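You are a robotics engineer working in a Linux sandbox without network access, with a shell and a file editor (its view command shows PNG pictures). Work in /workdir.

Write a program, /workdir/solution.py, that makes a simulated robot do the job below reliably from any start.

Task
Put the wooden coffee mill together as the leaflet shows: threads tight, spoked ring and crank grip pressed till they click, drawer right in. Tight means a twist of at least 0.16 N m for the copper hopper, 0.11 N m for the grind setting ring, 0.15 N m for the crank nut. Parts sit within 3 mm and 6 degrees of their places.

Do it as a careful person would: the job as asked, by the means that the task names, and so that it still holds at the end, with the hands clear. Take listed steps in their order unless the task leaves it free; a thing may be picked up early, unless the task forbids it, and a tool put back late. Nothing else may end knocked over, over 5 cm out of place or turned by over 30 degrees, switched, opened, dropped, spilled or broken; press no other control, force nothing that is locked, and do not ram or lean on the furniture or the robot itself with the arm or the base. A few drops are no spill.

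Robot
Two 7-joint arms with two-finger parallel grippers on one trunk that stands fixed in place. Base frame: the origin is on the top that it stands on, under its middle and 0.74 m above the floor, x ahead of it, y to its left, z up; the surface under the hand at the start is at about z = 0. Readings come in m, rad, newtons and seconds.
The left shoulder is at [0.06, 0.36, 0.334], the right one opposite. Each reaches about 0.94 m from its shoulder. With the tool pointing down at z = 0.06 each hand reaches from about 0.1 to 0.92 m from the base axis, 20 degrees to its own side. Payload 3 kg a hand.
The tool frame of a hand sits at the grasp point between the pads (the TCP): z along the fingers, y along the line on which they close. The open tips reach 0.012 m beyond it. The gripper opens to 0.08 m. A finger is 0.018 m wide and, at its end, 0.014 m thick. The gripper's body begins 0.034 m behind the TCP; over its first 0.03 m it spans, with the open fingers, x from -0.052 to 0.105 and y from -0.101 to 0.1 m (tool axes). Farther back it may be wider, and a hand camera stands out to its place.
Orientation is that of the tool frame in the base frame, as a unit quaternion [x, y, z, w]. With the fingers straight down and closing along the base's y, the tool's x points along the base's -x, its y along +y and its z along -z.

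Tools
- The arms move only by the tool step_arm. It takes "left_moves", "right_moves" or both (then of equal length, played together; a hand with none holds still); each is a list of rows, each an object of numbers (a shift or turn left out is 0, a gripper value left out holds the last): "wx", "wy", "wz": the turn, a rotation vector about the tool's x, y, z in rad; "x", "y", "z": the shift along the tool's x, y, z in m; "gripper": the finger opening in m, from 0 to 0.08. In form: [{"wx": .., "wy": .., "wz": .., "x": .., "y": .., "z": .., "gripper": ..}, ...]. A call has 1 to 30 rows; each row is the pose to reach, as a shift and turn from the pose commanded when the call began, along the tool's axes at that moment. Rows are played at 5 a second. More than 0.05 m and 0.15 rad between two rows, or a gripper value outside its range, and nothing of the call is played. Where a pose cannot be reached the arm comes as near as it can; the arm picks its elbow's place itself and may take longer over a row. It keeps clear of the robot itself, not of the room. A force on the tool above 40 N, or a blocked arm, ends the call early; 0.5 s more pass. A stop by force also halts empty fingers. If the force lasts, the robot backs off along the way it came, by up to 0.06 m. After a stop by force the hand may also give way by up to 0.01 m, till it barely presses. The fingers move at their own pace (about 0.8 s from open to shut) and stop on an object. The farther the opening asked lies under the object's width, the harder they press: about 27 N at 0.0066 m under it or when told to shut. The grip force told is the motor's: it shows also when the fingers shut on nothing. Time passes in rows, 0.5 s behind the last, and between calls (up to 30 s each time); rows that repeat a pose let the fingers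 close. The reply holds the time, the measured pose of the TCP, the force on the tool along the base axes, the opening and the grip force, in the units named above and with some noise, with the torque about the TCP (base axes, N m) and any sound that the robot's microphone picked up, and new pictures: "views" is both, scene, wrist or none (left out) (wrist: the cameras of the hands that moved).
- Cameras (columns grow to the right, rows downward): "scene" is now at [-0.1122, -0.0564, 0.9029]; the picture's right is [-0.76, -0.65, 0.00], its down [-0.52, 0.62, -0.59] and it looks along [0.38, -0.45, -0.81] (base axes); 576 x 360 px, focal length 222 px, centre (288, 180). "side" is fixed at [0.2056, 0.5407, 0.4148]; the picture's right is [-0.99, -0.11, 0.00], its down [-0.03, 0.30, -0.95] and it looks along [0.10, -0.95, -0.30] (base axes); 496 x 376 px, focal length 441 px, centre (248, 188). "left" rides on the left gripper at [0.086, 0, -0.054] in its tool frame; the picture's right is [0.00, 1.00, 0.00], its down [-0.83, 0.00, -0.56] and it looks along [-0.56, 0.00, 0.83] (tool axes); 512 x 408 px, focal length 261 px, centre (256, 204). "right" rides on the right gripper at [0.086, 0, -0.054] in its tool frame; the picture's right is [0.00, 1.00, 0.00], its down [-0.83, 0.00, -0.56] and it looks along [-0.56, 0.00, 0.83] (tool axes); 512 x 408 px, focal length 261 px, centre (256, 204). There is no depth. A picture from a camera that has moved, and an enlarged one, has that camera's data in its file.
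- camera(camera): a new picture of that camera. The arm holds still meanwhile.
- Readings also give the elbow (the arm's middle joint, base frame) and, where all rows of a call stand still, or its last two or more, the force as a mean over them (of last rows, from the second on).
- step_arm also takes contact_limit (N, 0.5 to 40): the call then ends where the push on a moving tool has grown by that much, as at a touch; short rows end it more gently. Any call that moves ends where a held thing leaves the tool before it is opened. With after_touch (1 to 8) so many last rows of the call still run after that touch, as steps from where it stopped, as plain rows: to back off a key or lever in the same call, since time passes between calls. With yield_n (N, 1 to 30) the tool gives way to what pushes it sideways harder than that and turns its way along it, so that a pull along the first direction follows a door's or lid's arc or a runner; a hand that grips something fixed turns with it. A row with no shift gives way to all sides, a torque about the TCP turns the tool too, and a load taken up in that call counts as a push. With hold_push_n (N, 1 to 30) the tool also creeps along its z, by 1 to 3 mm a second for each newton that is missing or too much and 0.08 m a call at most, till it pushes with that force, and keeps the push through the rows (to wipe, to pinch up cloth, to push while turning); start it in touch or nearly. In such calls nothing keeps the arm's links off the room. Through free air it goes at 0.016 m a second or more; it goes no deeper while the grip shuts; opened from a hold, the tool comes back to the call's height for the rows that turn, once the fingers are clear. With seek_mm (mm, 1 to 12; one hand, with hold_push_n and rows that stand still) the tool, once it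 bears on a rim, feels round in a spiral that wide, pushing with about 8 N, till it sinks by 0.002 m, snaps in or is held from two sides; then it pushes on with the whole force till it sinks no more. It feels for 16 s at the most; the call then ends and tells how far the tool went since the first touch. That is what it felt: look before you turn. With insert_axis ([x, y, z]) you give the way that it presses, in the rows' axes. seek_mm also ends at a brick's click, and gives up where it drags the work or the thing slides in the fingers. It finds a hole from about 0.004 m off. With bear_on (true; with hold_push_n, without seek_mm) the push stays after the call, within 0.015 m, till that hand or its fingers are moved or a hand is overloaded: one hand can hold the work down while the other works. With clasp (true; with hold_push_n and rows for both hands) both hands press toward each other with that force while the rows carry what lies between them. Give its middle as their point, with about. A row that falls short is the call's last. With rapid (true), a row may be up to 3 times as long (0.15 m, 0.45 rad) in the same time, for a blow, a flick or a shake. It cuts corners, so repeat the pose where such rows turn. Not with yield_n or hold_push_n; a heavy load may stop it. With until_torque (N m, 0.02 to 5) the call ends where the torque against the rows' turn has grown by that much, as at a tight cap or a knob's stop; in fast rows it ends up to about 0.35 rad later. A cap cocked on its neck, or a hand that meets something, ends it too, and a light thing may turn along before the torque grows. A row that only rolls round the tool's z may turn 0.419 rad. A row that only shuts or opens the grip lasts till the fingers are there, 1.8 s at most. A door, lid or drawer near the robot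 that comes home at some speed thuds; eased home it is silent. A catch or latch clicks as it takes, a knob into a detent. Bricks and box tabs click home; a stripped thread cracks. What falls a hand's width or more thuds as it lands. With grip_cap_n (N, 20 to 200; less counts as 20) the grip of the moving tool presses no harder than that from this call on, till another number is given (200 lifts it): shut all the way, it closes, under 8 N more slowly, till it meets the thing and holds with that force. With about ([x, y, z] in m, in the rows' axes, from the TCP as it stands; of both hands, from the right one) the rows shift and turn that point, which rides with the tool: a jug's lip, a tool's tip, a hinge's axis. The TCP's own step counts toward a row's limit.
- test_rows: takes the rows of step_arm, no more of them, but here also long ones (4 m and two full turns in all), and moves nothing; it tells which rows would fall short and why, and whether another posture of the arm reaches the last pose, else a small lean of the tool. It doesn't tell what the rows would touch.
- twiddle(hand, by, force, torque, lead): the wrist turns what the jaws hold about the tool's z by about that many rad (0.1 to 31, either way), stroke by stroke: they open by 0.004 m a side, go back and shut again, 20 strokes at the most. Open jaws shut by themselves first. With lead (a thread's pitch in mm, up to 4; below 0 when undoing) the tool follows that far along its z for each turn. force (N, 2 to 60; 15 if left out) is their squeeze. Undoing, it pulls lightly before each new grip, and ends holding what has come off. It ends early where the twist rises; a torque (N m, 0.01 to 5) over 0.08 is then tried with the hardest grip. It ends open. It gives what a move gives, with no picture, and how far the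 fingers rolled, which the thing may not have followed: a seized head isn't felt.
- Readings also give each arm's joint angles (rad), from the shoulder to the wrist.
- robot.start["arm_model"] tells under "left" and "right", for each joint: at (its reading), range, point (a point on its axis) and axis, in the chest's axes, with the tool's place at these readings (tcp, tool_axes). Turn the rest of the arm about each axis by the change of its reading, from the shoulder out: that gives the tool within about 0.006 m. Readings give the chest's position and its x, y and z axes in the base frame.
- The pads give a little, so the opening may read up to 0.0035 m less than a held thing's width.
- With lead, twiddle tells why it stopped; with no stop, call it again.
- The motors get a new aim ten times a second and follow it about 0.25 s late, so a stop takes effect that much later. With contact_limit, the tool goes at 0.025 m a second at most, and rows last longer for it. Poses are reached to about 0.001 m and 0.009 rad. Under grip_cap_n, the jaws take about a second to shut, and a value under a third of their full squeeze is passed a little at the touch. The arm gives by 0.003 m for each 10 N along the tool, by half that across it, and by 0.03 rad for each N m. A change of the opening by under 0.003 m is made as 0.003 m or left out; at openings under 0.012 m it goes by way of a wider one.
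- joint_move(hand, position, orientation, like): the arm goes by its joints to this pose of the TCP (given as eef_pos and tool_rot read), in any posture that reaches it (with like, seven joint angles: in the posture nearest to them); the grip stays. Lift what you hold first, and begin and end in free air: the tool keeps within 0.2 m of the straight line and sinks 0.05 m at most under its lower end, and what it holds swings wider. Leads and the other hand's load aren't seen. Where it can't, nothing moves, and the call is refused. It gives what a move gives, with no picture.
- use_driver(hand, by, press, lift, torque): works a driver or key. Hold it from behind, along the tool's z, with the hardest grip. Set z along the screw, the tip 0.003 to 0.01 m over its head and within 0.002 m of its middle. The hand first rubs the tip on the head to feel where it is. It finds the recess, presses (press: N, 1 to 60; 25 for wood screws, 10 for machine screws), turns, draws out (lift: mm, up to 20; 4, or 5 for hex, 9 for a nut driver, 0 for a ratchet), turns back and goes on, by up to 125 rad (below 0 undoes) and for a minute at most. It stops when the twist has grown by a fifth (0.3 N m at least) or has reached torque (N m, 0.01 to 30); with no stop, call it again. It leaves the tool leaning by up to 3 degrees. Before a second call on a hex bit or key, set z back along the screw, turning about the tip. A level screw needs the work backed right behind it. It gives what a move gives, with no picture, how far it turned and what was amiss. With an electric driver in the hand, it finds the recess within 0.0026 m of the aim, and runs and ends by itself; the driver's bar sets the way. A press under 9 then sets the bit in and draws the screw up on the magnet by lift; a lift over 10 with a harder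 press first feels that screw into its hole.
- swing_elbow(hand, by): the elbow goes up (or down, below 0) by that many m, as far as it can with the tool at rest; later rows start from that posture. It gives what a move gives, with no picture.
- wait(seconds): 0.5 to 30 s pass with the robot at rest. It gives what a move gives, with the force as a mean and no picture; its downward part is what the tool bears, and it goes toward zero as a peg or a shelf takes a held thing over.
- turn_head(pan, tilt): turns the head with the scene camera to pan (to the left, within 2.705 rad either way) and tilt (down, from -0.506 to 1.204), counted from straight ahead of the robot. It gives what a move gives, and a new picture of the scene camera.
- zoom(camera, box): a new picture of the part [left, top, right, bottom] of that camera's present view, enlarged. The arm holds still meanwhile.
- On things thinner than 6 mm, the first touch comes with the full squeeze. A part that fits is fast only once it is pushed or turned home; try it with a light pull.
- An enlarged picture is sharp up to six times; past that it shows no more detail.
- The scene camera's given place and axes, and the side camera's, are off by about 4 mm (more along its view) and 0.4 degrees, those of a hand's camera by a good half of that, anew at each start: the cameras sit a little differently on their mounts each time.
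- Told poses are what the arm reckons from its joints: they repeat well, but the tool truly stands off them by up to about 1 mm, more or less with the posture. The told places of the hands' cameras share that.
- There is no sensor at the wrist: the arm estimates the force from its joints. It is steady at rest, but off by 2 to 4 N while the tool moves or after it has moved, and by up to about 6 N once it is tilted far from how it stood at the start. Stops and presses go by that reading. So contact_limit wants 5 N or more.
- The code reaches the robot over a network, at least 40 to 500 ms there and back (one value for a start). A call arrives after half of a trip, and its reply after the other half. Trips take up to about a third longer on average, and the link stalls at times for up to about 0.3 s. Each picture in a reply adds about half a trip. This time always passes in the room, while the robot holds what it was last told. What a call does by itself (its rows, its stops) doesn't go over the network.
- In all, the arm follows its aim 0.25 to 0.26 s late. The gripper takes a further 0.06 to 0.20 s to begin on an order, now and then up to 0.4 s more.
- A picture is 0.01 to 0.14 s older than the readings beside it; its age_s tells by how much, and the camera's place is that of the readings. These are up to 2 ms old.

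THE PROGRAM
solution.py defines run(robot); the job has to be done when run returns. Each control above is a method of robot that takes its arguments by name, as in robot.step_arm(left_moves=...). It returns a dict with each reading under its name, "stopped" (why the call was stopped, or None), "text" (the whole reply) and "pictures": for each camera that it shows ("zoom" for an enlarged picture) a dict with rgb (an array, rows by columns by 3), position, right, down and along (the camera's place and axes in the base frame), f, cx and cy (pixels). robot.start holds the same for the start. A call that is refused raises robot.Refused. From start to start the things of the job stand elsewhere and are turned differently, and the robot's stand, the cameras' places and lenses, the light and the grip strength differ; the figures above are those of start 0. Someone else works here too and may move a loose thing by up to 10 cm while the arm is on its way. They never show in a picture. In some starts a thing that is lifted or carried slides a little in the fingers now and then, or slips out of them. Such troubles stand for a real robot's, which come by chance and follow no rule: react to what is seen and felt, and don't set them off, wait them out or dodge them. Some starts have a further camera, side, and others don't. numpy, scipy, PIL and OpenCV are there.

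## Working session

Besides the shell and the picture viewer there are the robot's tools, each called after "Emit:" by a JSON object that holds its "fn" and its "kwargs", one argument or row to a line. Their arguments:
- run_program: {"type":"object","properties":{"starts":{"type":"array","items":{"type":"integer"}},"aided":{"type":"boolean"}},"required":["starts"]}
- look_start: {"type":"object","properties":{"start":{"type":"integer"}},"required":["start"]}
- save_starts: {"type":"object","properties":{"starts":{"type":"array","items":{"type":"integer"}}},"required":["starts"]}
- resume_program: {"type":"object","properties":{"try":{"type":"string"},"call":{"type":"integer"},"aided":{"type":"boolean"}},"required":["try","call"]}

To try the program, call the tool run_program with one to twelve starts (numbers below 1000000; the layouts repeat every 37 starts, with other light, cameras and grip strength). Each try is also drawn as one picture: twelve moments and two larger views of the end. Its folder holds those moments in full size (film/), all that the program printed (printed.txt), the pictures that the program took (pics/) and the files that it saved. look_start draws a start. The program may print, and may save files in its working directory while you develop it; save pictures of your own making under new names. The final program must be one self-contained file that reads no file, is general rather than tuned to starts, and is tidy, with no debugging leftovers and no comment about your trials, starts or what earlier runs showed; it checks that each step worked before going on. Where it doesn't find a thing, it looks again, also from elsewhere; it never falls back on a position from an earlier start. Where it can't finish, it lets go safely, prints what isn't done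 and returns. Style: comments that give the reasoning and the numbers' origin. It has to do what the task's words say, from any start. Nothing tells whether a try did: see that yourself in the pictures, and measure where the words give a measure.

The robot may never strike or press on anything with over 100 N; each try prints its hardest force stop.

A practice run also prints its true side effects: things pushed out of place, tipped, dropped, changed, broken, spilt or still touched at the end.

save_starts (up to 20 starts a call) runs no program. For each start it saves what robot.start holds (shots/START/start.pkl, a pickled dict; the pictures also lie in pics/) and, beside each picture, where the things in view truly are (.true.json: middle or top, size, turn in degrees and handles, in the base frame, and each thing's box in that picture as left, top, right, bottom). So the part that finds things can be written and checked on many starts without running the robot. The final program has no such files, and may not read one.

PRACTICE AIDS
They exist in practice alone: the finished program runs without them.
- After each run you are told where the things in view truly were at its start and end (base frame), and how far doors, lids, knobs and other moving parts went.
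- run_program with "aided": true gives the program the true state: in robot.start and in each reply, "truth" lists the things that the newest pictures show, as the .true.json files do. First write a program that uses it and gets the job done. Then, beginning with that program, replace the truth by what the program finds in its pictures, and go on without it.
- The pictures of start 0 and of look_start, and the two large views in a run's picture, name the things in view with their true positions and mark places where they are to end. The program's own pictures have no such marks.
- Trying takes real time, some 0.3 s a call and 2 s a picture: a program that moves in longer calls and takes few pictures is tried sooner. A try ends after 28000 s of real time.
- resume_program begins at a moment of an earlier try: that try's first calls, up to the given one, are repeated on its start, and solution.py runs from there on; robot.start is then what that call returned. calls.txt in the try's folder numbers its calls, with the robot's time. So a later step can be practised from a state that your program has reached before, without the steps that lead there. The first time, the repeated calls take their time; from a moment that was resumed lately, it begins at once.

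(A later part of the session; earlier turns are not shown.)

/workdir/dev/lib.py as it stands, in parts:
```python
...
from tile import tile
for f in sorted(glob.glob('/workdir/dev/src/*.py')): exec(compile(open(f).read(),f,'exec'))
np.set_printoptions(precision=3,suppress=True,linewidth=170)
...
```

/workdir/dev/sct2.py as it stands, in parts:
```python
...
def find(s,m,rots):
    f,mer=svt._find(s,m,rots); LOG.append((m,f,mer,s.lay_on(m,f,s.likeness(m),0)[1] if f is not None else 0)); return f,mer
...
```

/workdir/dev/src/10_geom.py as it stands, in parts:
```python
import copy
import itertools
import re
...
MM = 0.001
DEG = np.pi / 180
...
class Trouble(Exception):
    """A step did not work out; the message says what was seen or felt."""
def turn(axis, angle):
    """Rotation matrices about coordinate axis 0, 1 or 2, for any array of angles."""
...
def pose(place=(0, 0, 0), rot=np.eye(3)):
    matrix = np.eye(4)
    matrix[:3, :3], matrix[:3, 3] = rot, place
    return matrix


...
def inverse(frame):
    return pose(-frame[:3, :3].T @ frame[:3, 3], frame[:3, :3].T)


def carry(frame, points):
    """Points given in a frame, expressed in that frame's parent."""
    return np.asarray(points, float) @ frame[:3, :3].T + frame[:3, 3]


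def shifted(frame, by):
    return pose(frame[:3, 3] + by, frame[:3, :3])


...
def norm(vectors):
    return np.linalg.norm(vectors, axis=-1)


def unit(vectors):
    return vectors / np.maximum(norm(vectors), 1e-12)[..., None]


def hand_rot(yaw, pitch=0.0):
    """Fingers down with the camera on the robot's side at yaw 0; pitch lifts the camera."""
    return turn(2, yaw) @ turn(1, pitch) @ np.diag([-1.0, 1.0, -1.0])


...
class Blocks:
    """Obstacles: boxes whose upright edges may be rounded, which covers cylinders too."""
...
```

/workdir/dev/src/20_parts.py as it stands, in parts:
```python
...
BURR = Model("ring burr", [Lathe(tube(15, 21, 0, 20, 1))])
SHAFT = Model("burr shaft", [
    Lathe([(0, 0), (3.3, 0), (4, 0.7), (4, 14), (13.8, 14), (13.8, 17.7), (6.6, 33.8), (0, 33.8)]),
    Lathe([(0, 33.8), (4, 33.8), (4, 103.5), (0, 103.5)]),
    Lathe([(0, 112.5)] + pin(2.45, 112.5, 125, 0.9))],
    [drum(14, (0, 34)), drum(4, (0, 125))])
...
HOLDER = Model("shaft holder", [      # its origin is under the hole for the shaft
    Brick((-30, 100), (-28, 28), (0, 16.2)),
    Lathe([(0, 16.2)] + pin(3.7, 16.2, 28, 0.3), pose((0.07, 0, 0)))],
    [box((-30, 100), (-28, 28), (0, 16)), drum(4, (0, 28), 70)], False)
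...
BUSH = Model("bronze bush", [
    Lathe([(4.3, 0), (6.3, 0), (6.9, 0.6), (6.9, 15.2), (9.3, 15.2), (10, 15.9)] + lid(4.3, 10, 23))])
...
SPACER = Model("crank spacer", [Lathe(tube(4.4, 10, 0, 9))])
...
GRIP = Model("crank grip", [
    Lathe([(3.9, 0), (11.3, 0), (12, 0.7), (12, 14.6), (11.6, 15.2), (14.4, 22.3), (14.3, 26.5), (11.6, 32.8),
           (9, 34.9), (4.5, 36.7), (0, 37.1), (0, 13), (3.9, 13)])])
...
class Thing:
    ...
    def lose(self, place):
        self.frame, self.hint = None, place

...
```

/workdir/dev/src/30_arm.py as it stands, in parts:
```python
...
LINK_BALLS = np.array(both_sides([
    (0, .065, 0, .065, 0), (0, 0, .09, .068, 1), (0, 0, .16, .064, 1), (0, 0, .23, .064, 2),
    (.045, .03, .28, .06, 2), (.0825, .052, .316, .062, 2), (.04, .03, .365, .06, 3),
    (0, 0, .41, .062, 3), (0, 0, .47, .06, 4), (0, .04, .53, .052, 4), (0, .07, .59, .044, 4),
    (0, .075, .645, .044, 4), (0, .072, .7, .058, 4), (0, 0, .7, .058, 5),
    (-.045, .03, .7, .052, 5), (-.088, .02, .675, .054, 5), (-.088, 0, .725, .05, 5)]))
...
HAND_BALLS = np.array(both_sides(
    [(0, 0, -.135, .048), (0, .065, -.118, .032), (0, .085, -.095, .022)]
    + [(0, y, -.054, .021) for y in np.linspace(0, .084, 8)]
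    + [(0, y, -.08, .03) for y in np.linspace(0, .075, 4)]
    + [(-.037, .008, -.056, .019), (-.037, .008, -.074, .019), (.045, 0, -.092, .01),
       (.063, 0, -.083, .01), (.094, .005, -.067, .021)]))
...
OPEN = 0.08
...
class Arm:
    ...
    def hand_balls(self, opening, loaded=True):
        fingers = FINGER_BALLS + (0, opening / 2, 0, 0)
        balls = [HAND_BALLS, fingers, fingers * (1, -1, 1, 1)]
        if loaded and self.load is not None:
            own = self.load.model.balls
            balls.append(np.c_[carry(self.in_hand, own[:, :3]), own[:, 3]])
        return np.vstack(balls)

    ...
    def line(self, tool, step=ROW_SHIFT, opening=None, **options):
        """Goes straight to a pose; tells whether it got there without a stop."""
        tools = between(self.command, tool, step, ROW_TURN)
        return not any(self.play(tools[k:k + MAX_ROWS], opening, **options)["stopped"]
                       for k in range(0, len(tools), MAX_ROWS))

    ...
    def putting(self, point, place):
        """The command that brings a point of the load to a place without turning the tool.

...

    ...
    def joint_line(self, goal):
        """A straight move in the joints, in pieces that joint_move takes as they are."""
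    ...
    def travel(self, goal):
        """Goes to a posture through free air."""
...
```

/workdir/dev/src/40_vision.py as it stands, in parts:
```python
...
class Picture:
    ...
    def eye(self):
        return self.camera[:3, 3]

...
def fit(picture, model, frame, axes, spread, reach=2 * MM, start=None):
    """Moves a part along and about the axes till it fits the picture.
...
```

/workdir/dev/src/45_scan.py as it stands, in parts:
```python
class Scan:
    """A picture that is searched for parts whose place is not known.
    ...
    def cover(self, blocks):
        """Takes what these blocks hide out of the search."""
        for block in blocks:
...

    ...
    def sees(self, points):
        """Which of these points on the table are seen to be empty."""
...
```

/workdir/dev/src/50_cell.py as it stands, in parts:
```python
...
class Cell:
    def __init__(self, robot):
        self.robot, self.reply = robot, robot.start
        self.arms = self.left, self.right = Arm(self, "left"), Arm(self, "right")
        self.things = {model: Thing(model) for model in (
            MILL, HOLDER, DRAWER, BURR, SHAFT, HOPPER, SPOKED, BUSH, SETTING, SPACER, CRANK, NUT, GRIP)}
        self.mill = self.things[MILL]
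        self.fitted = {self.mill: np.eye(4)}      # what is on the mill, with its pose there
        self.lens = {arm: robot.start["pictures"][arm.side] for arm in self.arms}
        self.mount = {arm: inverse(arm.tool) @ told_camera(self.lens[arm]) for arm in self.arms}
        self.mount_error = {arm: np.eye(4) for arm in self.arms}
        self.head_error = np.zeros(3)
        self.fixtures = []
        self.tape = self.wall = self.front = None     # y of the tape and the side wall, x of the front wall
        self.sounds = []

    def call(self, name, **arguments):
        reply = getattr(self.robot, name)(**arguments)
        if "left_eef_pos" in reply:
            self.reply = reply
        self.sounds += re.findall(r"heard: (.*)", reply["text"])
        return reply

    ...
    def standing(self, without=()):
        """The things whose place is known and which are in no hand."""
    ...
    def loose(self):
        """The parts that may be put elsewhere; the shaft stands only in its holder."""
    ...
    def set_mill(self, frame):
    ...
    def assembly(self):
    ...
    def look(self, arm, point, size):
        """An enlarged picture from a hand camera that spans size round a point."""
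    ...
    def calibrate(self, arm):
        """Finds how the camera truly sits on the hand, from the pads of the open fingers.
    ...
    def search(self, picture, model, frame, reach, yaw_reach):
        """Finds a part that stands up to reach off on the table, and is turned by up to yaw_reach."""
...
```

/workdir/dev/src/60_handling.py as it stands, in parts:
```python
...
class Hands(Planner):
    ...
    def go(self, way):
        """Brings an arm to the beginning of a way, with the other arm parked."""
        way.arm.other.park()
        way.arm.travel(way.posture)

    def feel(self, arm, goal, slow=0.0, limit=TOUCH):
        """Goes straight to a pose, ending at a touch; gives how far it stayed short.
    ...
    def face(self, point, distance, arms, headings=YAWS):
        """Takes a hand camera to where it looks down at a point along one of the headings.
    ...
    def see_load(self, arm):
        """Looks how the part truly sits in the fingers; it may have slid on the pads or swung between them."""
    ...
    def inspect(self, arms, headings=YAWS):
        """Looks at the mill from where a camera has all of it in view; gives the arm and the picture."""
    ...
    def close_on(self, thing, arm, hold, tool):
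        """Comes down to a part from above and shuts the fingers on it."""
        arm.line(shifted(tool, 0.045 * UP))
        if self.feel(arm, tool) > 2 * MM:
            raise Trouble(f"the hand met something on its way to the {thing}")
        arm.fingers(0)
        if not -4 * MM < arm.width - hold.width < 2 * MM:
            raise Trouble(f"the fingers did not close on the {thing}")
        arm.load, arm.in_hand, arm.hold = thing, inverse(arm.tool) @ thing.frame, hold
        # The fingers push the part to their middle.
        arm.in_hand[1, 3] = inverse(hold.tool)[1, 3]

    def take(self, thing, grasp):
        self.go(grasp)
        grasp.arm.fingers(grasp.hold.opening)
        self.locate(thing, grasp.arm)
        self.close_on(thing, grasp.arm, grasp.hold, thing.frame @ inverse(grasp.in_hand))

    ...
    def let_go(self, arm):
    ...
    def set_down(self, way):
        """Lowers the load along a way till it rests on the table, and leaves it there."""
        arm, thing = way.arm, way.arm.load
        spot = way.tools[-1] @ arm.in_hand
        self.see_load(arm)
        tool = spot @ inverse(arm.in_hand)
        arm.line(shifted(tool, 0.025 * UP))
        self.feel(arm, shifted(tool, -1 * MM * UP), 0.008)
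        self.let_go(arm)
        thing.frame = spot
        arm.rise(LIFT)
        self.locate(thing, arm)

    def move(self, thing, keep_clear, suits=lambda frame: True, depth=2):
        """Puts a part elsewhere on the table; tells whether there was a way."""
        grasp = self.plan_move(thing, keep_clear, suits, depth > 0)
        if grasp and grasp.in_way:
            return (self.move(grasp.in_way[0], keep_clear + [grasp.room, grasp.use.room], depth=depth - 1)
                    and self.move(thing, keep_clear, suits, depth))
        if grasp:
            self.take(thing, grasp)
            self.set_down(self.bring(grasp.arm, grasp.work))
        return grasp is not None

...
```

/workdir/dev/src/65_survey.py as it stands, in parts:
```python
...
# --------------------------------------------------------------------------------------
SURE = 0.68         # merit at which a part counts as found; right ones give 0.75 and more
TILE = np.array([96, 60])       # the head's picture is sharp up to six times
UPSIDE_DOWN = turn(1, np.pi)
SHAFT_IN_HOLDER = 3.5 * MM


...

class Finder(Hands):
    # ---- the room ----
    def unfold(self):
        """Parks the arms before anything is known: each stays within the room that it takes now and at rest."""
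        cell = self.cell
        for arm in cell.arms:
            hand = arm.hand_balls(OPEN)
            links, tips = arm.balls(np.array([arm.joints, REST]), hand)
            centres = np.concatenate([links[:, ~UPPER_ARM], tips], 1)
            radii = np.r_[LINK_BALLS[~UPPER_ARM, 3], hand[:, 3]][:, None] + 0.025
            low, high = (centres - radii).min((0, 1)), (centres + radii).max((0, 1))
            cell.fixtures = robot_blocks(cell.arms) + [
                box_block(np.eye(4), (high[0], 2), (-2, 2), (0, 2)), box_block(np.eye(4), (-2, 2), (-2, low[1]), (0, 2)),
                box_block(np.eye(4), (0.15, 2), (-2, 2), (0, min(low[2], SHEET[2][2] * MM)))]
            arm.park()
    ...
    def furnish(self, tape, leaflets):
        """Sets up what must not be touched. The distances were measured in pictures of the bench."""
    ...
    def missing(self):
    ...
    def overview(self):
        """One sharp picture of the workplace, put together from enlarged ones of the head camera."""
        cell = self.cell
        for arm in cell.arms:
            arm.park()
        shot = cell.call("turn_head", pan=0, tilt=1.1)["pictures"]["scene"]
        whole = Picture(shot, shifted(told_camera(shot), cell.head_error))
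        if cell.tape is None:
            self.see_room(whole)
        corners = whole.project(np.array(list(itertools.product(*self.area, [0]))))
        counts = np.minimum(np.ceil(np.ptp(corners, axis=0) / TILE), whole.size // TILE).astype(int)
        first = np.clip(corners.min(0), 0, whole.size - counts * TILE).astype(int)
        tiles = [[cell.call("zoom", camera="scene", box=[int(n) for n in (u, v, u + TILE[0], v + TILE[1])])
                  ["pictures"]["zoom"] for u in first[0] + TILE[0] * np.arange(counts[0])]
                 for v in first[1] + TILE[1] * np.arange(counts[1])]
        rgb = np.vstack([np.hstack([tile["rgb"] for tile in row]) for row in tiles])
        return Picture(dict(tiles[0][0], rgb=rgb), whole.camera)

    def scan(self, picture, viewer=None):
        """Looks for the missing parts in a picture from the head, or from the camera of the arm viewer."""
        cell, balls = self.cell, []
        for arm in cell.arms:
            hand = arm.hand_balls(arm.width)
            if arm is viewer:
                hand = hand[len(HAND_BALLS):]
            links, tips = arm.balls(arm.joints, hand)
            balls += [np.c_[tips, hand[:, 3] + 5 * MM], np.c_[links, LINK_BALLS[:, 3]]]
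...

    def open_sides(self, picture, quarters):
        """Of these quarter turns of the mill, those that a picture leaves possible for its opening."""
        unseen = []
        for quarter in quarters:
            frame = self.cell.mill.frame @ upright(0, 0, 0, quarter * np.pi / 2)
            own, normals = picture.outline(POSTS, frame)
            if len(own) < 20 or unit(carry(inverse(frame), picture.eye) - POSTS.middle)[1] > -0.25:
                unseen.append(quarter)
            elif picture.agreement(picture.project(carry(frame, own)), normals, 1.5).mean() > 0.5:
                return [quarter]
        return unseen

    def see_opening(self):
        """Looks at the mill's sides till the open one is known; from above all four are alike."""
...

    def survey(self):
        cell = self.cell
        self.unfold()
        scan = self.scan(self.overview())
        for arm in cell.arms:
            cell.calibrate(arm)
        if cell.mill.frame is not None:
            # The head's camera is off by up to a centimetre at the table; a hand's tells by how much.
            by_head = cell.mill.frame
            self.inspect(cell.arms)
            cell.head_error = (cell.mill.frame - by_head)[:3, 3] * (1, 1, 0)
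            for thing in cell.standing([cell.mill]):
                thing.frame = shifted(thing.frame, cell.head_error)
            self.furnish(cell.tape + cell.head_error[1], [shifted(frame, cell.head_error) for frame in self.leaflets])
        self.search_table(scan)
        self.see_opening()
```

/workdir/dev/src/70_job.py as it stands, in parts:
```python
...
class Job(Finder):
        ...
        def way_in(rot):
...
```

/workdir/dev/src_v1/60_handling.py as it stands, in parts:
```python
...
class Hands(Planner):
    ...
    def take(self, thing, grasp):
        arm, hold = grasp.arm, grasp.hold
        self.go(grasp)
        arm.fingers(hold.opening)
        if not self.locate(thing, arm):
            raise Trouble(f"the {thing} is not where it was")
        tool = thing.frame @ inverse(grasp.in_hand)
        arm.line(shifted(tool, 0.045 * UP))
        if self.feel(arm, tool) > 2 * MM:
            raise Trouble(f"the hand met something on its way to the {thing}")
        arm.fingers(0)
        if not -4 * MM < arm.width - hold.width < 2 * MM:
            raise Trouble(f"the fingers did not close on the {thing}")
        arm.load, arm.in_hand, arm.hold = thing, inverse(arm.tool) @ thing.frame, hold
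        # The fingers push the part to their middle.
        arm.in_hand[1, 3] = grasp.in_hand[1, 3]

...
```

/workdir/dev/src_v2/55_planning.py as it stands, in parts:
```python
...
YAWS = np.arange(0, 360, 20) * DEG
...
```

```bash
cd /workdir/dev; cat src/30_arm.py | sed -n '1,376p'; cat /tmp/a.txt; cat x9.py
```

```text
# --------------------------------------------------------------------------------------
# The arms. The controller knows nothing of the room, and a wall stands beside the right
# arm, so every move is first played through on a model made of balls.
# --------------------------------------------------------------------------------------
# Points on the seven joint axes and the TCP with all joints at zero, from the shoulder:
# robot.start["arm_model"] turned back to zero. Joints 1, 3, 5, 7 turn about z, the rest
# about y; the left arm counts its z joints the other way round.
JOINT_POINTS = np.array([[0, 0, 0], [0, 0, 0], [0, 0, .316], [.0825, 0, .316], [0, 0, .7],
                         [0, 0, .7], [-.088, 0, .807], [-.088, 0, .907]])


def both_sides(balls):
    """The balls (x, y, z, radius, ...) and their mirror images in y."""
    return balls + [(x, -y, *rest) for x, y, *rest in balls if y]


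# (x, y, z, radius, joint that carries it), in the same zero posture.
LINK_BALLS = np.array(both_sides([
    (0, .065, 0, .065, 0), (0, 0, .09, .068, 1), (0, 0, .16, .064, 1), (0, 0, .23, .064, 2),
    (.045, .03, .28, .06, 2), (.0825, .052, .316, .062, 2), (.04, .03, .365, .06, 3),
    (0, 0, .41, .062, 3), (0, 0, .47, .06, 4), (0, .04, .53, .052, 4), (0, .07, .59, .044, 4),
    (0, .075, .645, .044, 4), (0, .072, .7, .058, 4), (0, 0, .7, .058, 5),
    (-.045, .03, .7, .052, 5), (-.088, .02, .675, .054, 5), (-.088, 0, .725, .05, 5)]))
UPPER_ARM = LINK_BALLS[:, 4] < 2
# The gripper in its tool frame, outlined in side views: flange, body, a box on its -x
# side, and the camera on its stalk.
HAND_BALLS = np.array(both_sides(
    [(0, 0, -.135, .048), (0, .065, -.118, .032), (0, .085, -.095, .022)]
    + [(0, y, -.054, .021) for y in np.linspace(0, .084, 8)]
    + [(0, y, -.08, .03) for y in np.linspace(0, .075, 4)]
    + [(-.037, .008, -.056, .019), (-.037, .008, -.074, .019), (.045, 0, -.092, .01),
       (.063, 0, -.083, .01), (.094, .005, -.067, .021)]))
# A finger, with y counted from its pad's face.
FINGER_BALLS = np.array([(x, .007, z, .0068) for x in (-.0035, .0035) for z in (.0055, -.003)]
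                        + [(0, .014, -.014, .01), (0, .017, -.026, .011)])
FINGER_TIP = 0.012
OPEN = 0.08

ROW_SHIFT, ROW_TURN, MAX_ROWS = 0.04, 0.13, 30   # a little under what step_arm allows
JOINT_MARGIN = 0.06      # nearer to a limit the controller starts to swing the elbow out
# One arm waits with its hand high in front of its shoulder while the other works.
REST = np.array([0, -0.9, 0, 2.2, 0, 1.3, 0])
TRAVEL_GAP = 0.02        # room kept round arm and load on the way
LOAD_CEILING = 0.33      # no part has to be carried higher to get over the shaft


class Arm:
    def __init__(self, cell, side):
        self.cell, self.side = cell, side
        model = cell.robot.start["arm_model"][side]
        self.shoulder = np.array(model["point"][0]) + cell.robot.start["chest position"]
        self.sign = np.where(np.arange(7) % 2, 1, np.sign(model["axis"][0][2]))
        self.low, self.high = np.array(model["range"]).T
        self.command = self.tool
        self.load = None          # the Thing in the fingers
        self.in_hand = None       # its pose in the tool frame
        self.hold = None          # how it was taken
        self.random = np.random.default_rng(0)

    # ---- readings ----
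    def reading(self, name):
        return np.array(self.cell.reply[f"{self.side}_{name}"])

    @property
    def joints(self):
        return self.reading("joint angles")

    @property
    def tool(self):
        return pose(self.reading("eef_pos"), Rotation.from_quat(self.reading("tool_rot")).as_matrix())

    @property
    def width(self):
        return float(self.reading("width"))

    @property
    def other(self):
        return next(arm for arm in self.cell.arms if arm is not self)

    # ---- kinematics ----
    def frames(self, joints):
        """Rotations and places of the seven joints and the tool, for an array of postures."""
        angles = np.asarray(joints) * self.sign
        rot, place = np.eye(3), np.broadcast_to(self.shoulder, angles.shape[:-1] + (3,))
        rots, places = [], []
        for k in range(7):
            rot = rot @ turn(1 if k % 2 else 2, angles[..., k])
            rots.append(rot)
            places.append(place)
            place = place + rot @ (JOINT_POINTS[k + 1] - JOINT_POINTS[k])
        return np.stack(rots + [rot], -3), np.stack(places + [place], -2)

    def tool_at(self, joints):
        rots, places = self.frames(joints)
        return pose(places[7], rots[7])

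    def slack(self, joints):
        """How far the joint nearest to a limit is from it."""
        return np.minimum(joints - self.low, self.high - joints).min(-1)

    def postures(self, tool, count=120):
        """All postures that reach a pose, sampled along the last joint (closed form)."""
        q7 = np.linspace(self.low[6], self.high[6], count) * self.sign[6]
        rot6 = tool[:3, :3] @ turn(2, -q7)
        wrist = tool[:3, 3] - self.shoulder - rot6 @ (JOINT_POINTS[7] - JOINT_POINTS[5])
        upper, fore = JOINT_POINTS[3], JOINT_POINTS[5] - JOINT_POINTS[3]
        bend = (norm(wrist) ** 2 - upper @ upper - fore @ fore) / (2 * norm(upper) * norm(fore))
        q7, rot6, wrist, bend = (a[abs(bend) < 1] for a in (q7, rot6, wrist, bend))
        q4 = np.arccos(bend) + np.arctan2(upper[0], upper[2]) - np.arctan2(fore[0], fore[2])
        # The line from shoulder to wrist, as forearm and wrist see it, gives joints 5 and 6.
        seen4 = turn(1, -q4) @ upper + fore
        seen6 = np.einsum("nji,nj->ni", rot6, wrist)
        ratio = seen4[:, 2] / np.hypot(seen6[:, 0], seen6[:, 2])
        found = []
        for flip6, flip2 in itertools.product((1, -1), repeat=2):
            q6 = flip6 * np.arccos(np.clip(ratio, -1, 1)) - np.arctan2(seen6[:, 0], seen6[:, 2])
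            seen5 = np.einsum("nij,nj->ni", turn(1, q6), seen6)
            q5 = np.arctan2(seen4[:, 1], seen4[:, 0]) - np.arctan2(seen5[:, 1], seen5[:, 0])
            rot3 = rot6 @ turn(1, -q6) @ turn(2, -q5) @ turn(1, -q4)
            q1 = np.arctan2(flip2 * rot3[:, 1, 2], flip2 * rot3[:, 0, 2])
            q2 = flip2 * np.arccos(np.clip(rot3[:, 2, 2], -1, 1))
            q3 = np.arctan2(flip2 * rot3[:, 2, 1], -flip2 * rot3[:, 2, 0])
            middle6 = (self.low[5] + self.high[5]) / 2
            joints = np.c_[q1, q2, q3, q4, wrap(q5), wrap(q6 - middle6) + middle6, q7]
            found.append((joints * self.sign)[abs(ratio) < 1])
        joints = np.vstack(found)
        return joints[self.slack(joints) > JOINT_MARGIN]

    def follow(self, joints, tools):
        """The postures that step_arm goes through: it takes the smallest joint steps.

        Works on several first postures at once. Gives (poses, postures, 7), and for each
        first posture whether the way stays reachable and off the joint limits."""
        joints, way = np.atleast_2d(joints), []
        good = np.ones(len(joints), bool)
        for tool in tools:
            before = joints
            for _ in range(2):
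                rots, places = self.frames(joints)
                axes = np.where((np.arange(7) % 2)[:, None], rots[:, :7, :, 1], rots[:, :7, :, 2])
                jacobian = np.concatenate([np.cross(axes, places[:, 7:] - places[:, :7]), axes], 2)
                jacobian *= self.sign[:, None]
                spin = np.cross(rots[:, 7], tool[:3, :3], axisa=1, axisb=0).sum(1) / 2
                error = np.c_[tool[:3, 3] - places[:, 7], spin]
                gram = jacobian.transpose(0, 2, 1) @ jacobian + 1e-5 * np.eye(6)
                joints = joints + (jacobian @ np.linalg.solve(gram, error[..., None]))[..., 0]
            good &= (norm(error) < 0.004) & (abs(joints - before).max(1) < 0.25)
            good &= self.slack(joints) > JOINT_MARGIN / 2
            way.append(joints)
        return np.array(way), good

    # ---- room ----
    def hand_balls(self, opening, loaded=True):
        fingers = FINGER_BALLS + (0, opening / 2, 0, 0)
        balls = [HAND_BALLS, fingers, fingers * (1, -1, 1, 1)]
        if loaded and self.load is not None:
            own = self.load.model.balls
            balls.append(np.c_[carry(self.in_hand, own[:, :3]), own[:, 3]])
        return np.vstack(balls)

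    def balls(self, joints, hand):
        """Centres of the link balls and of the hand's balls for an array of postures."""
        rots, places = self.frames(joints)
        owner = LINK_BALLS[:, 4].astype(int)
        links = places[..., owner, :] + np.einsum("...nij,nj->...ni", rots[..., owner, :, :],
                                                  LINK_BALLS[:, :3] - JOINT_POINTS[owner])
        return links, places[..., 7:, :] + hand[:, :3] @ np.swapaxes(rots[..., 7, :, :], -1, -2)

    def link_gap(self, joints, blocks, other_joints):
        """Room between the links and the obstacles, and between the hand and the robot."""
        hand = self.hand_balls(OPEN)
        links, tips = self.balls(joints, hand)
        radii = LINK_BALLS[:, 3]
        gap = (blocks.distance(links[..., ~UPPER_ARM, :]) - radii[~UPPER_ARM]).min(-1)
        far_hand = self.other.hand_balls(OPEN)
        pairs = [(tips, hand[:, 3], links[..., UPPER_ARM, :], radii[UPPER_ARM]),
                 (np.concatenate([links, tips], -2), np.r_[radii, hand[:, 3]],
                  np.vstack(self.other.balls(other_joints, far_hand)), np.r_[radii, far_hand[:, 3]])]
        for mine, my_radii, theirs, their_radii in pairs:
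            square = ((mine ** 2).sum(-1)[..., :, None] + (theirs ** 2).sum(-1)[..., None, :]
                      - 2 * mine @ np.swapaxes(theirs, -1, -2))
            apart = np.sqrt(np.maximum(square, 0)) - my_radii[:, None] - their_radii
            gap = np.minimum(gap, apart.min((-1, -2)))
        return gap

    def travel_gaps(self, joints, blocks):
        """Room round the links, round the hand, above the height of loose parts, and under a load's ceiling."""
        hand = self.hand_balls(self.width)
        tips = self.balls(joints, hand)[1]
        return np.stack([self.link_gap(joints, blocks, self.other.joints),
                         (blocks.distance(tips) - hand[:, 3]).min(-1),
                         (tips[..., 2] - hand[:, 3]).min(-1) - self.cell.floor + TRAVEL_GAP,
                         (LOAD_CEILING if self.load else 2) - tips[..., -1, 2] + TRAVEL_GAP], -1)

    # ---- straight moves ----
    def play(self, tools, opening=None, **options):
        """Plays poses as step_arm rows; opening is one value or one for each pose."""
        rows = []
        for tool, gap in zip(tools, np.broadcast_to(opening, len(tools))):
            step = inverse(self.command) @ tool
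            values = np.r_[step[:3, 3], rotvec_of(step[:3, :3])].round(6)
            rows.append(dict(zip(("x", "y", "z", "wx", "wy", "wz"), values.tolist())))
            if gap is not None:
                rows[-1]["gripper"] = float(np.clip(gap, 0, OPEN))
        reply = self.cell.call("step_arm", **{f"{self.side}_moves": rows}, **options)
        self.expect(tools[-1], reply["stopped"])
        return reply

    def expect(self, command, stopped=False):
        """Keeps track of the commanded pose, from which rows count.

        Each move lands up to half a millimetre off at random; counting from the reading
        instead would add the last move's error to the next."""
        error = inverse(command) @ self.tool
        self.command = command.copy()
        if stopped or norm(error[:3, 3]) > 4 * MM:
            self.command[:3, 3] = self.tool[:3, 3]
        if norm(rotvec_of(error[:3, :3])) > 0.02:
            self.command[:3, :3] = self.tool[:3, :3]
        if self.load and (self.width < self.hold.width - 5 * MM or "left the tool" in self.cell.reply["text"]):
            thing, self.load = self.load, None
            thing.lose(self.tool[:3, 3])
            raise Trouble(f"the {thing} slipped out of the fingers")

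    def line(self, tool, step=ROW_SHIFT, opening=None, **options):
        """Goes straight to a pose; tells whether it got there without a stop."""
        tools = between(self.command, tool, step, ROW_TURN)
        return not any(self.play(tools[k:k + MAX_ROWS], opening, **options)["stopped"]
                       for k in range(0, len(tools), MAX_ROWS))

    def rise(self, height, step=ROW_SHIFT):
        return self.line(shifted(self.command, height * UP), step)

    def fingers(self, opening, **options):
        return self.play([self.command], opening, **options)

    def putting(self, point, place):
        """The command that brings a point of the load to a place without turning the tool.

        The tool's turn is a little off, too, but stays as it is while none is asked for."""
        return pose(place - self.tool[:3, :3] @ carry(self.in_hand, point), self.command[:3, :3])

    # ---- travel ----
    def route(self, goal, blocks):
        """Postures between which straight joint moves keep clear, or None."""
        start = self.joints
        ends = np.array([start, goal])
        end_gaps = self.travel_gaps(ends, blocks) - 0.002

        def free_part(a, b):
            way = np.linspace(a, b, int(abs(b - a).max() / 0.04) + 2)
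            # A move may begin or end nearer to things than it should pass them.
            wanted = (end_gaps + 0.03 * norm(way[:, None] - ends)[..., None]).min(1)
            short = self.travel_gaps(way, blocks) < np.minimum(wanted, TRAVEL_GAP)
            blocked = np.flatnonzero(short.any(1))
            return (True, b) if not len(blocked) else (False, way[max(blocked[0] - 3, 0)])

        def raised(joints):
            tool = self.tool_at(joints)
            for height in (0.05, 0.1, 0.16):
                way, good = self.follow(joints, between(tool, shifted(tool, height * UP), 0.02, 1))
                if good[0]:
                    yield [way[-1, 0]]

        def tool_path(way):
            places = self.frames(np.linspace(way[:-1], way[1:], 8))[1][..., 7, :]
            return norm(np.diff(places, axis=0)).sum()

        # Mostly the straight way will do, or one that begins or ends with a lift.
        simple = [[start] + first + last + [goal]
                  for first, last in itertools.product([[], *raised(start)], [[], *raised(goal)])]
        for way in sorted(simple, key=tool_path):
            if all(free_part(a, b)[0] for a, b in zip(way, way[1:])):
                return way[1:]
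        found = list(filter(None, (self.grown_route(start, goal, free_part) for _ in range(3))))
        return min(found, key=tool_path)[1:] if found else None

    def grown_route(self, start, goal, free_part):
        """Grows random trees of free moves from both ends till they meet."""
        trees = [[(start, None)], [(goal, None)]]
        for attempt in range(600):
            spread = 0.3 + attempt / 300
            aim = start + (goal - start) * self.random.random() + self.random.normal(0, spread, 7)
            aim = np.clip(aim, self.low + 0.16, self.high - 0.16)
            tips = {}
            for k in (attempt % 2, 1 - attempt % 2):
                near = min(trees[k], key=lambda node: norm(node[0] - aim))
                met, aim = free_part(near[0], aim)
                tips[k] = (aim, near)
                if norm(aim - near[0]) > 0.1:
                    trees[k].append(tips[k])
            if met:
                break
        else:
            return None
        halves = [[], []]
        for k, node in tips.items():
            while node:
                halves[k].append(node[0])
                node = node[1]
        way = halves[0][::-1] + halves[1][1:]
        for _ in range(40):      # cut corners
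            if len(way) > 2:
                k = self.random.integers(1, len(way) - 1)
                nearer = (way[k - 1] + way[k + 1]) / 2
                nearer = nearer + (way[k] - nearer) * self.random.uniform(0.3, 0.9)
                if free_part(way[k - 1], way[k + 1])[0]:
                    del way[k]
                elif free_part(way[k - 1], nearer)[0] and free_part(nearer, way[k + 1])[0]:
                    way[k] = nearer
        return way

    def joint_line(self, goal):
        """A straight move in the joints, in pieces that joint_move takes as they are."""
        start = self.joints
        places = self.frames(np.linspace(start, goal, 15))[1][:, 7]
        bulge = norm(places - np.linspace(places[0], places[-1], 15)).max()
        if bulge > 0.12 or places[:, 2].min() < min(places[0, 2], places[-1, 2]) - 0.03:
            return self.joint_line((start + goal) / 2) and self.joint_line(goal)
        tool = self.tool_at(goal)
        try:
            reply = self.cell.call("joint_move", hand=self.side, position=tool[:3, 3].tolist(),
                                   orientation=Rotation.from_matrix(tool[:3, :3]).as_quat().tolist(),
                                   like=goal.tolist())
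        except self.cell.robot.Refused:
            if abs(goal - start).max() > 0.3:
                return self.joint_line((start + goal) / 2) and self.joint_line(goal)
            # Over so short a way the elbow stays near its planned place with rows as well.
            return self.line(tool) and norm(self.tool[:3, 3] - tool[:3, 3]) < 4 * MM
        self.expect(tool, reply["stopped"])
        return not reply["stopped"]

    def travel(self, goal):
        """Goes to a posture through free air."""
        way = self.route(goal, self.cell.blocks())
        if way is None:
            raise Trouble(f"no free way for the {self.side} arm")
        for joints in way:
            if not self.joint_line(joints):
                raise Trouble(f"the {self.side} arm was stopped on its way")

    def park(self):
        if abs(self.joints - REST).max() > 0.1:
            self.travel(REST)

    def strain(self, joints):
        """A cost for postures: near a limit, twisted, or with the elbow hanging out."""
        near_limit = np.maximum(0.3 - np.minimum(joints - self.low, self.high - joints), 0)
        elbow = self.frames(joints)[1][..., 3, 2]
        return (8 * (near_limit ** 2).sum(-1) / 0.3 + 0.25 * abs(joints[..., [0, 2, 4]]).sum(-1)
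                + 6 * np.maximum(0.52 - elbow, 0))

    def best_posture(self, tools, blocks, other_joints=REST):
        """The cheapest posture at the first pose from which step_arm can go through the rest.

        Gives (cost, posture), or None."""
        # The last pose is mostly the hardest to reach, so the search runs backwards from it.
        joints = self.postures(tools[-1])
        if len(joints):
            joints = joints[self.link_gap(joints, blocks, other_joints) > TRAVEL_GAP / 2]
        if not len(joints):
            return None
        joints = joints[np.argsort(self.strain(joints))][:60]
        joints = joints[::1 + len(joints) // 16]
        way, good = self.follow(joints, along(tools[::-1], 0.015, 0.1))
        if not good.any():
            return None
        way = way[:, good]
        gap = self.link_gap(way[::-3], blocks, other_joints).min(0)
        cost = (self.strain(way).max(0) + 0.25 * norm(way[-1] - self.joints)
                + 30 * np.maximum(0.04 - gap, 0))
        cost[gap < TRAVEL_GAP / 2] = np.inf
        best = np.argmin(cost)
        return (cost[best], way[-1, best]) if np.isfinite(cost[best]) else None

def show(a,tag=''):
    r=a.cell.reply;s=a.side;say(tag,a.tool[:3,3]*1e3,'yaw %.1f'%(yaw_of(a.tool)/DEG),'F',r[s+'_wrist_force'],'T',r[s+'_wrist_torque'],'w %.1f'%(a.width*1e3))
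def state(c,tag):
    c.call('camera',camera='scene')
    say(tag,[(m.name.split()[-1],DEV.truth[m]['yaw'],DEV.truth[m]['tilt'],DEV.truth[m]['foot_top_z'][0]) for m in(MILL,HOPPER,SPOKED,SETTING,SHAFT,CRANK,NUT,GRIP)])
_sq=Job.see_square
def see_square(s):
    P,f=_sq(s); overlay(P,[(SQUARE,f)],'square'); say('square',wrap(yaw_of(f),np.pi/2)/DEG,f[:3,3]*1e3,'pic',DEV.pic); state(s.cell,'sq')
Job.see_square=see_square
_sg=Job.see_guide
def see_guide(s,a):
    d=_sg(s,a); say('  guide',d*1e3); return d
Job.see_guide=see_guide
_lo=Job.lower_on
def lower_on(s,t):
    a=_lo(s,t); say('  landed',t,s.foot(a)*1e3); return a
Job.lower_on=lower_on
def pop_it(j):
    c=j.cell; grip=c.things[GRIP]; top=carry(grip.frame,(0,0,GRIP.height+FINGER_TIP+.004))
    way=cheapest(j.best_way(a,[way_down(pose(top,hand_rot(yaw_of(c.things[CRANK].frame)+s)),.05) for s in(0,np.pi)],.014,grip) for a in c.arms)
    j.go(way); a=way.arm; a.fingers(.014); c.sounds.clear(); j.feel(a,shifted(way.tools[1],-.008*UP),.02)
    for k in range(8):
        if c.sounds: break
        a.play([shifted(a.command,-MM*UP)]*3); show(a,'push')
    a.rise(.06,.02); state(c,'popped'); j.press_ring(); state(c,'repressed')
def run(robot):
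    DEV.verbose=False
    try:
        c=Cell(robot); j=Job(c); from_truth(c,.167); y=DEV.truth[MILL]['centre'][1]
        for a in c.arms: c.calibrate(a)
        for m in list(SEATS):
            say('=====',m.name)
            for k in range(4):
                th=c.things[m]
                try:
                    if th.lies:
                        a=j.face(th.middle,.2,c.arms); P=c.look(a,th.middle,th.model.size+.04); th.frame,sh=c.search(P,m,th.frame,.012,np.pi)
                    j.fit(th); break
                except Trouble as e:
                    say('TROUBLE',e); c.call('camera',camera='left'); c.call('camera',camera='right'); c.call('camera',camera='scene'); tr(m)
                    if any(a.load for a in c.arms) or k==3 or th in c.fitted or 'stopped' in str(e): raise
                    for o in c.things.values():
                        if o.frame is None or o is th:
                            t=DEV.truth[o.model]; o.frame=true_frame(o.model,t); tr(o.model)
                            if t['foot_top_z'][0]>.02: raise
                            if o.model is not SHAFT: o.frame[2,3]=0
                            if t['tilt']>30: o.frame=upright(*t['centre'][:2])@o.model.resting(turn(1,t['tilt']*DEG))
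                    for a in c.arms:
                        if a.tool[2,3]<.08: a.fingers(min(a.width+.04,.08)); a.rise(.08)
            if m in(NUT,GRIP): state(c,'done')
        pop_it(j)
        for a in c.arms: a.park()
    except Exception: traceback.print_exc(file=__import__('sys').stdout,limit=-2)
    state(c,'end'); print('.'*1400)
```

```bash
cd /workdir/dev; cat /tmp/a.txt; cp -r src src_v3; python3 - <<'E'
def edit(name,*pairs):
    p='/workdir/dev/src/'+name; s=open(p).read()
    for old,new in pairs:
        if isinstance(old,tuple):
            a=s.index(old[0]); b=s.index(old[1],a) if old[1] else len(s); s=s[:a]+new+s[b:]
        else:
            assert s.count(old)==1,(name,old,s.count(old)); s=s.replace(old,new)
    open(p,'w').write(s)
import inspect
open('/workdir/dev/ed.py','w').write('''def edit(name,*pairs):
    """(old, new) replaces a unique text; ((from, upto), new) replaces a stretch (upto None: to the end)."""
    p='/workdir/dev/src/'+name; s=open(p).read()
    for old,new in pairs:
        if isinstance(old,tuple):
            a=s.index(old[0]); b=s.index(old[1],a) if old[1] else len(s); s=s[:a]+new+s[b:]
        else:
            assert s.count(old)==1,(name,old,s.count(old)); s=s.replace(old,new)
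    open(p,'w').write(s)
''')
edit('10_geom.py',('import copy\n','import contextlib\nimport copy\n'))
edit('30_arm.py',
 ("        self.hold = None          # how it was taken\n","        self.hold = None          # how it was taken\n        self.grasp = None         # the way by which it was taken\n        self.way_in = []          # the first two poses of the straight way that the hand is on\n"),
 ('''        for joints in way:
            if not self.joint_line(joints):
''','''        self.way_in = []
        for joints in way:
            if not self.joint_line(joints):
'''),
 ('''    def fingers(self, opening, **options):''','''    def back_off(self):
        """Draws the hand back as far as where its straight way began."""
        if len(self.way_in) == 2:
            out = unit((self.way_in[0] - self.way_in[1])[:3, 3])
            left = (self.way_in[0] - self.command)[:3, 3] @ out
            if left > 2 * MM:
                self.line(shifted(self.command, left * out), 0.015)

    def fingers(self, opening, **options):'''))
edit('50_cell.py',
 ("        self.sounds = []\n","        self.sounds = []\n        self.open_catches = 0     # how many were heard to spring open and have not clicked since\n"),
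 ('''        self.sounds += re.findall(r"heard: (.*)", reply["text"])
''','''        heard = " ".join(re.findall(r"heard: (.*)", reply["text"]))
        self.sounds.append(heard)
        for sound in re.findall("pop|snap|click", heard):
            self.open_catches = max(self.open_catches + (1 if sound == "pop" else -1), 0)
'''))
edit('60_handling.py',
 ('''        way.arm.travel(way.posture)
''','''        way.arm.travel(way.posture)
        way.arm.way_in = way.tools[:2]
'''),
 ('''            raise Trouble(f"the fingers did not close on the {thing}")''','''            arm.fingers(hold.opening)
            raise Trouble(f"the fingers did not close on the {thing}")'''),
 ('''        self.go(grasp)
        grasp.arm.fingers(grasp.hold.opening)
''','''        self.go(grasp)
        grasp.arm.grasp = grasp
        grasp.arm.fingers(grasp.hold.opening)
'''),
 ('''        self.see_load(arm)
        tool = spot @ inverse(arm.in_hand)''','''        with contextlib.suppress(Trouble):      # it is looked at again once it is down
            self.see_load(arm)
        tool = spot @ inverse(arm.in_hand)'''),
 ('''    def move(self, thing, keep_clear''','''    def put_back(self, arm):
        """Returns the load to where it came from; how it then stands has to be seen anew."""
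        thing = arm.load
        arm.back_off()
        self.go(arm.grasp)
        down = arm.putting((0, 0, 0), thing.frame[:3, 3])
        arm.line(pose(np.r_[down[:2, 3], arm.command[2, 3] - 0.03], down[:3, :3]))
        self.feel(arm, down, 0.02)
        self.let_go(arm)
        thing.lose(thing.middle)

    def move(self, thing, keep_clear'''))
edit('65_survey.py',
 ("SURE = 0.68         # merit at which a part counts as found; right ones give 0.75 and more",
  "SURE = 0.66         # merit at which a part counts as found; one in full view gives 0.75 and more"),
 ('''class Finder(Hands):
''','''class Finder(Hands):
    def __init__(self, cell):
        super().__init__(cell)
        self.pans = itertools.cycle((0, -0.15, 0.1))
        self.leaflets = []

'''),
 ('pan=0, tilt=1.1','pan=next(self.pans), tilt=1.1'),
 (("    def scan(self, picture, viewer=None):","    def open_sides"),'''    def scan(self, picture, viewer):
        """Makes a picture ready to be searched; viewer is the arm whose camera took it, if any."""
        cell, balls = self.cell, []
        for arm in cell.arms:
            hand = arm.hand_balls(arm.width)
            if arm is viewer:
                hand = hand[len(HAND_BALLS):]
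            links, tips = arm.balls(arm.joints, hand)
            balls += [np.c_[tips, hand[:, 3] + 5 * MM], np.c_[links, LINK_BALLS[:, 3]]]
        blocks = [(frame, half, radius) for frame, half, radius in cell.fixtures if half[2] < 0.2]
        blocks += [block for thing in cell.standing() for block in thing.blocks]
        return Scan(picture, np.vstack(balls), blocks, self.area, cell.tape)

    def find_in(self, scan, thing, viewer):
        """The best (pose, merit) that a scan gives for a part."""
        model, holder = thing.model, self.cell.things[HOLDER]
        if model is SHAFT:
            options = [scan.find(SHAFT, [SHAFT.on_side])] if thing.hint is not None else []
            if holder.frame is not None:
                frame = holder.frame @ pose((0, 0, SHAFT_IN_HOLDER))
                options.append(fit(scan.picture, SHAFT, frame, frame, [2 * MM, 2 * MM, 0, DEG, DEG, 0]))
            return max(options, key=lambda option: option[1], default=(None, 0.0))
        if not model.round or (thing.hint is None and model not in TOP_HEAVY):
            return scan.find(model, [np.eye(3)])
        # Burr and spacer are the same either way up.
        rots = [np.eye(3), model.on_side] + [UPSIDE_DOWN] * (model not in (BURR, SPACER))
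        frame, merit = scan.find(model, rots)
        if viewer and merit > SURE - 0.1:
            # From afar a fallen part looks much like a standing one.
            closer = self.cell.look(viewer, carry(frame, model.middle), model.size + 0.05)
            return self.scan(closer, viewer).find(model, rots)
        return frame, merit

    def search_in(self, picture, viewer=None):
        """Looks for the missing parts in a picture; gives its scan."""
        scan = self.scan(picture, viewer)
        for thing in self.missing():
            frame, merit = self.find_in(scan, thing, viewer)
            # A small shape also fits on a corner of a large thing that is not found yet.
            if merit > SURE + 0.07 * (self.missing()[0].model.size > max(thing.model.size, 0.1)):
                thing.frame = frame
                scan.cover(thing.blocks)
                picture.screens += [(solid, frame) for solid in thing.model.solids]
        for model in TOP_HEAVY if viewer is None else []:
            thing = self.cell.things[model]
            if thing in self.cell.loose():
                thing.lose(thing.middle)
        return scan

    def search_table(self, scan=None):
        """Takes the hand cameras over the table till nothing is missing; scan is one already made."""
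        cell = self.cell
        places = np.array(list(itertools.product(*(np.arange(low, high, 0.02) for low, high in self.area), [0.01])))
        places = places[Blocks(cell.fixtures).distance(places) > 0.015]
        for distance in (0.3, 0.24):
            unseen = places if scan is None else places[~scan.sees(places)]
            hints = [thing.hint for thing in self.missing() if thing.hint is not None]
            while self.missing():
                # First where a part was lost, else where the most is left to be seen.
                hints = [hint for hint in hints if any(hint is thing.hint for thing in self.missing())]
                unseen = unseen[cell.blocks().distance(unseen) > 0.009]
                if not hints and not len(unseen):
                    break
                point = (np.r_[hints.pop()[:2], 0.01] if hints else
                         unseen[cKDTree(unseen).query_ball_point(unseen, 0.1, return_length=True).argmax()])
                unseen = unseen[norm(unseen - point) > 0.03]
                arm = self.face(point, distance, cell.arms, self.clear_headings(point))
                if arm:
                    arm.fingers(OPEN)
                    unseen = unseen[~self.search_in(cell.look(arm, point, distance), arm).sees(unseen)]
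            # The second round takes nothing for granted: a part may lie anywhere, any way up.
            scan = None
            for thing in self.missing():
                thing.lose(cell.things[HOLDER].frame[:3, 3] if thing.model is SHAFT and cell.things[HOLDER].frame is not None
                           else places[len(places) // 2] if thing.hint is None else thing.hint)
        if self.missing():
            raise Trouble(f"the {self.missing()[0]} is nowhere to be seen")

    def clear_headings(self, point):
        """The headings along which a hand camera has nothing between itself and a point."""
        back = -hand_rot(0) @ self.cell.mount[self.cell.right][:3, 2]
        lines = point + np.arange(0.02, 0.3, 0.01)[:, None, None] * (turn(2, YAWS) @ back)
        room = np.minimum(self.cell.blocks().distance(lines).min(0), 0.02)
        return YAWS[room >= min(room.max(), 0.012) - 0.005]

'''),
 (("    def survey(self):",None),'''    def survey(self):
        cell = self.cell
        if cell.tape is None:
            self.unfold()
        scan = self.search_in(self.overview())
        for arm in cell.arms:
            cell.calibrate(arm)
        if cell.mill.frame is not None and not cell.head_error.any():
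            # The head's camera is off by up to a centimetre at the table; a hand's tells by how much.
            by_head = cell.mill.frame
            self.inspect(cell.arms)
            cell.head_error = (cell.mill.frame - by_head)[:3, 3] * (1, 1, 0)
            for thing in cell.standing([cell.mill]):
                thing.frame = shifted(thing.frame, cell.head_error)
            self.furnish(cell.tape + cell.head_error[1], [shifted(frame, cell.head_error) for frame in self.leaflets])
        self.search_table(scan)
        self.see_opening()

    def survey_again(self):
        """Forgets where the loose things were and finds them anew; someone may have moved any of them."""
        cell = self.cell
        picture = self.overview()
        if len(cell.fitted) == 1 and cell.mill.hint is not None:
            cell.mill.frame = None
        for reach, yaw_reach in ((0.015, 4 * DEG), (0.11, 40 * DEG)) if cell.mill.frame is not None else ():
            frame, share = cell.search(picture, cell.assembly(), cell.mill.frame, reach, yaw_reach)
            if share > SURE:
                cell.set_mill(frame)
                break
        for thing in cell.standing(cell.fitted):
            thing.lose(thing.middle if thing.lies or thing.model is SHAFT else thing.hint)
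        self.search_table(self.search_in(picture))
'''),
 ("UPSIDE_DOWN = turn(1, np.pi)\n","UPSIDE_DOWN = turn(1, np.pi)\nTOP_HEAVY = (BUSH, GRIP)        # these fall over by themselves\n"),
 ('''        if len(cell.fitted) == 1 and cell.mill.hint is not None:
            cell.mill.frame = None
        for reach, yaw_reach in ((0.015, 4 * DEG), (0.11, 40 * DEG)) if cell.mill.frame is not None else ():
''','''        for reach, yaw_reach in ((0.015, 4 * DEG), (0.11, 40 * DEG)):
'''))
E
```

```text
0 hand0r 6s 80 hoppe:69(r45) 79 WRONG-bush:59(r39,d10)
0 hand1r 14s 84 drawe:65(r44) 75 73 85 83 81 bush:69(r40) 80
0 hand2l 8s 87 crank:64(r39) 79 87 WRONG-nut:83(r72,d3)
1 hand1r 8s body:66(r40) holde:66(r45) 74 WRONG-hoppe:75(r61,d1) crank:69(r50) MISS-bush
1 hand2l 13s 72 79 WRONG-hoppe:87(r91,d1) 80 WRONG-burr:56(r47,d16) 80 80 87 84 80
16 hand1r 8s body:64(r40) MISS-holde 86 82 WRONG-sett:80(r71,d1) 83
16 hand2l 13s 72 73 hoppe:72(r53) 89 83 86 82 grip:71(r47) WRONG-nut:84(r79,d5) MISS-bush WRONG-space:70(r53,d8)
20 hand1r 10s 85 84 drawe:71(r61) 77 80 80 74 bush:61(r35)
20 hand2l 10s body:72(r56) 88 79 85 82 83 82 WRONG-space:82(r71,d7)
22 hand1r 8s body:62(r34) holde:64(r35) 72 MISS-crank burr:70(r44) 77 88
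22 hand2l 14s body:71(r49) 75 drawe:66(r53) 88 73 77 86 84 80 83 86 83
23 hand1r 8s 81 74 72 86 78 84 78
23 hand2l 10s body:66(r40) WRONG-hoppe:69(r56,d15) 83 83 82 83 80
24 hand1r 9s 73 holde:69(r44) 78 76 83 86 76
24 hand2l 14s body:70(r48) WRONG-holde:67(r53,d4) 79 84 crank:65(r46) 80 80 81 87 bush:64(r39) MISS-space
26 hand1r 8s 73 73 drawe:59(r35) MISS-crank 80 79 76
26 hand2l 11s 78 holde:65(r35) 89 73 81 91 83 WRONG-space:80(r70,d8)
36 hand1r 12s 73 holde:65(r45) drawe:71(r63) 79 76 MISS-bush WRONG-space:72(r58,d7)
36 hand2l 16s 81 holde:70(r49) 82 burr:67(r48) 81 83 89 77
```

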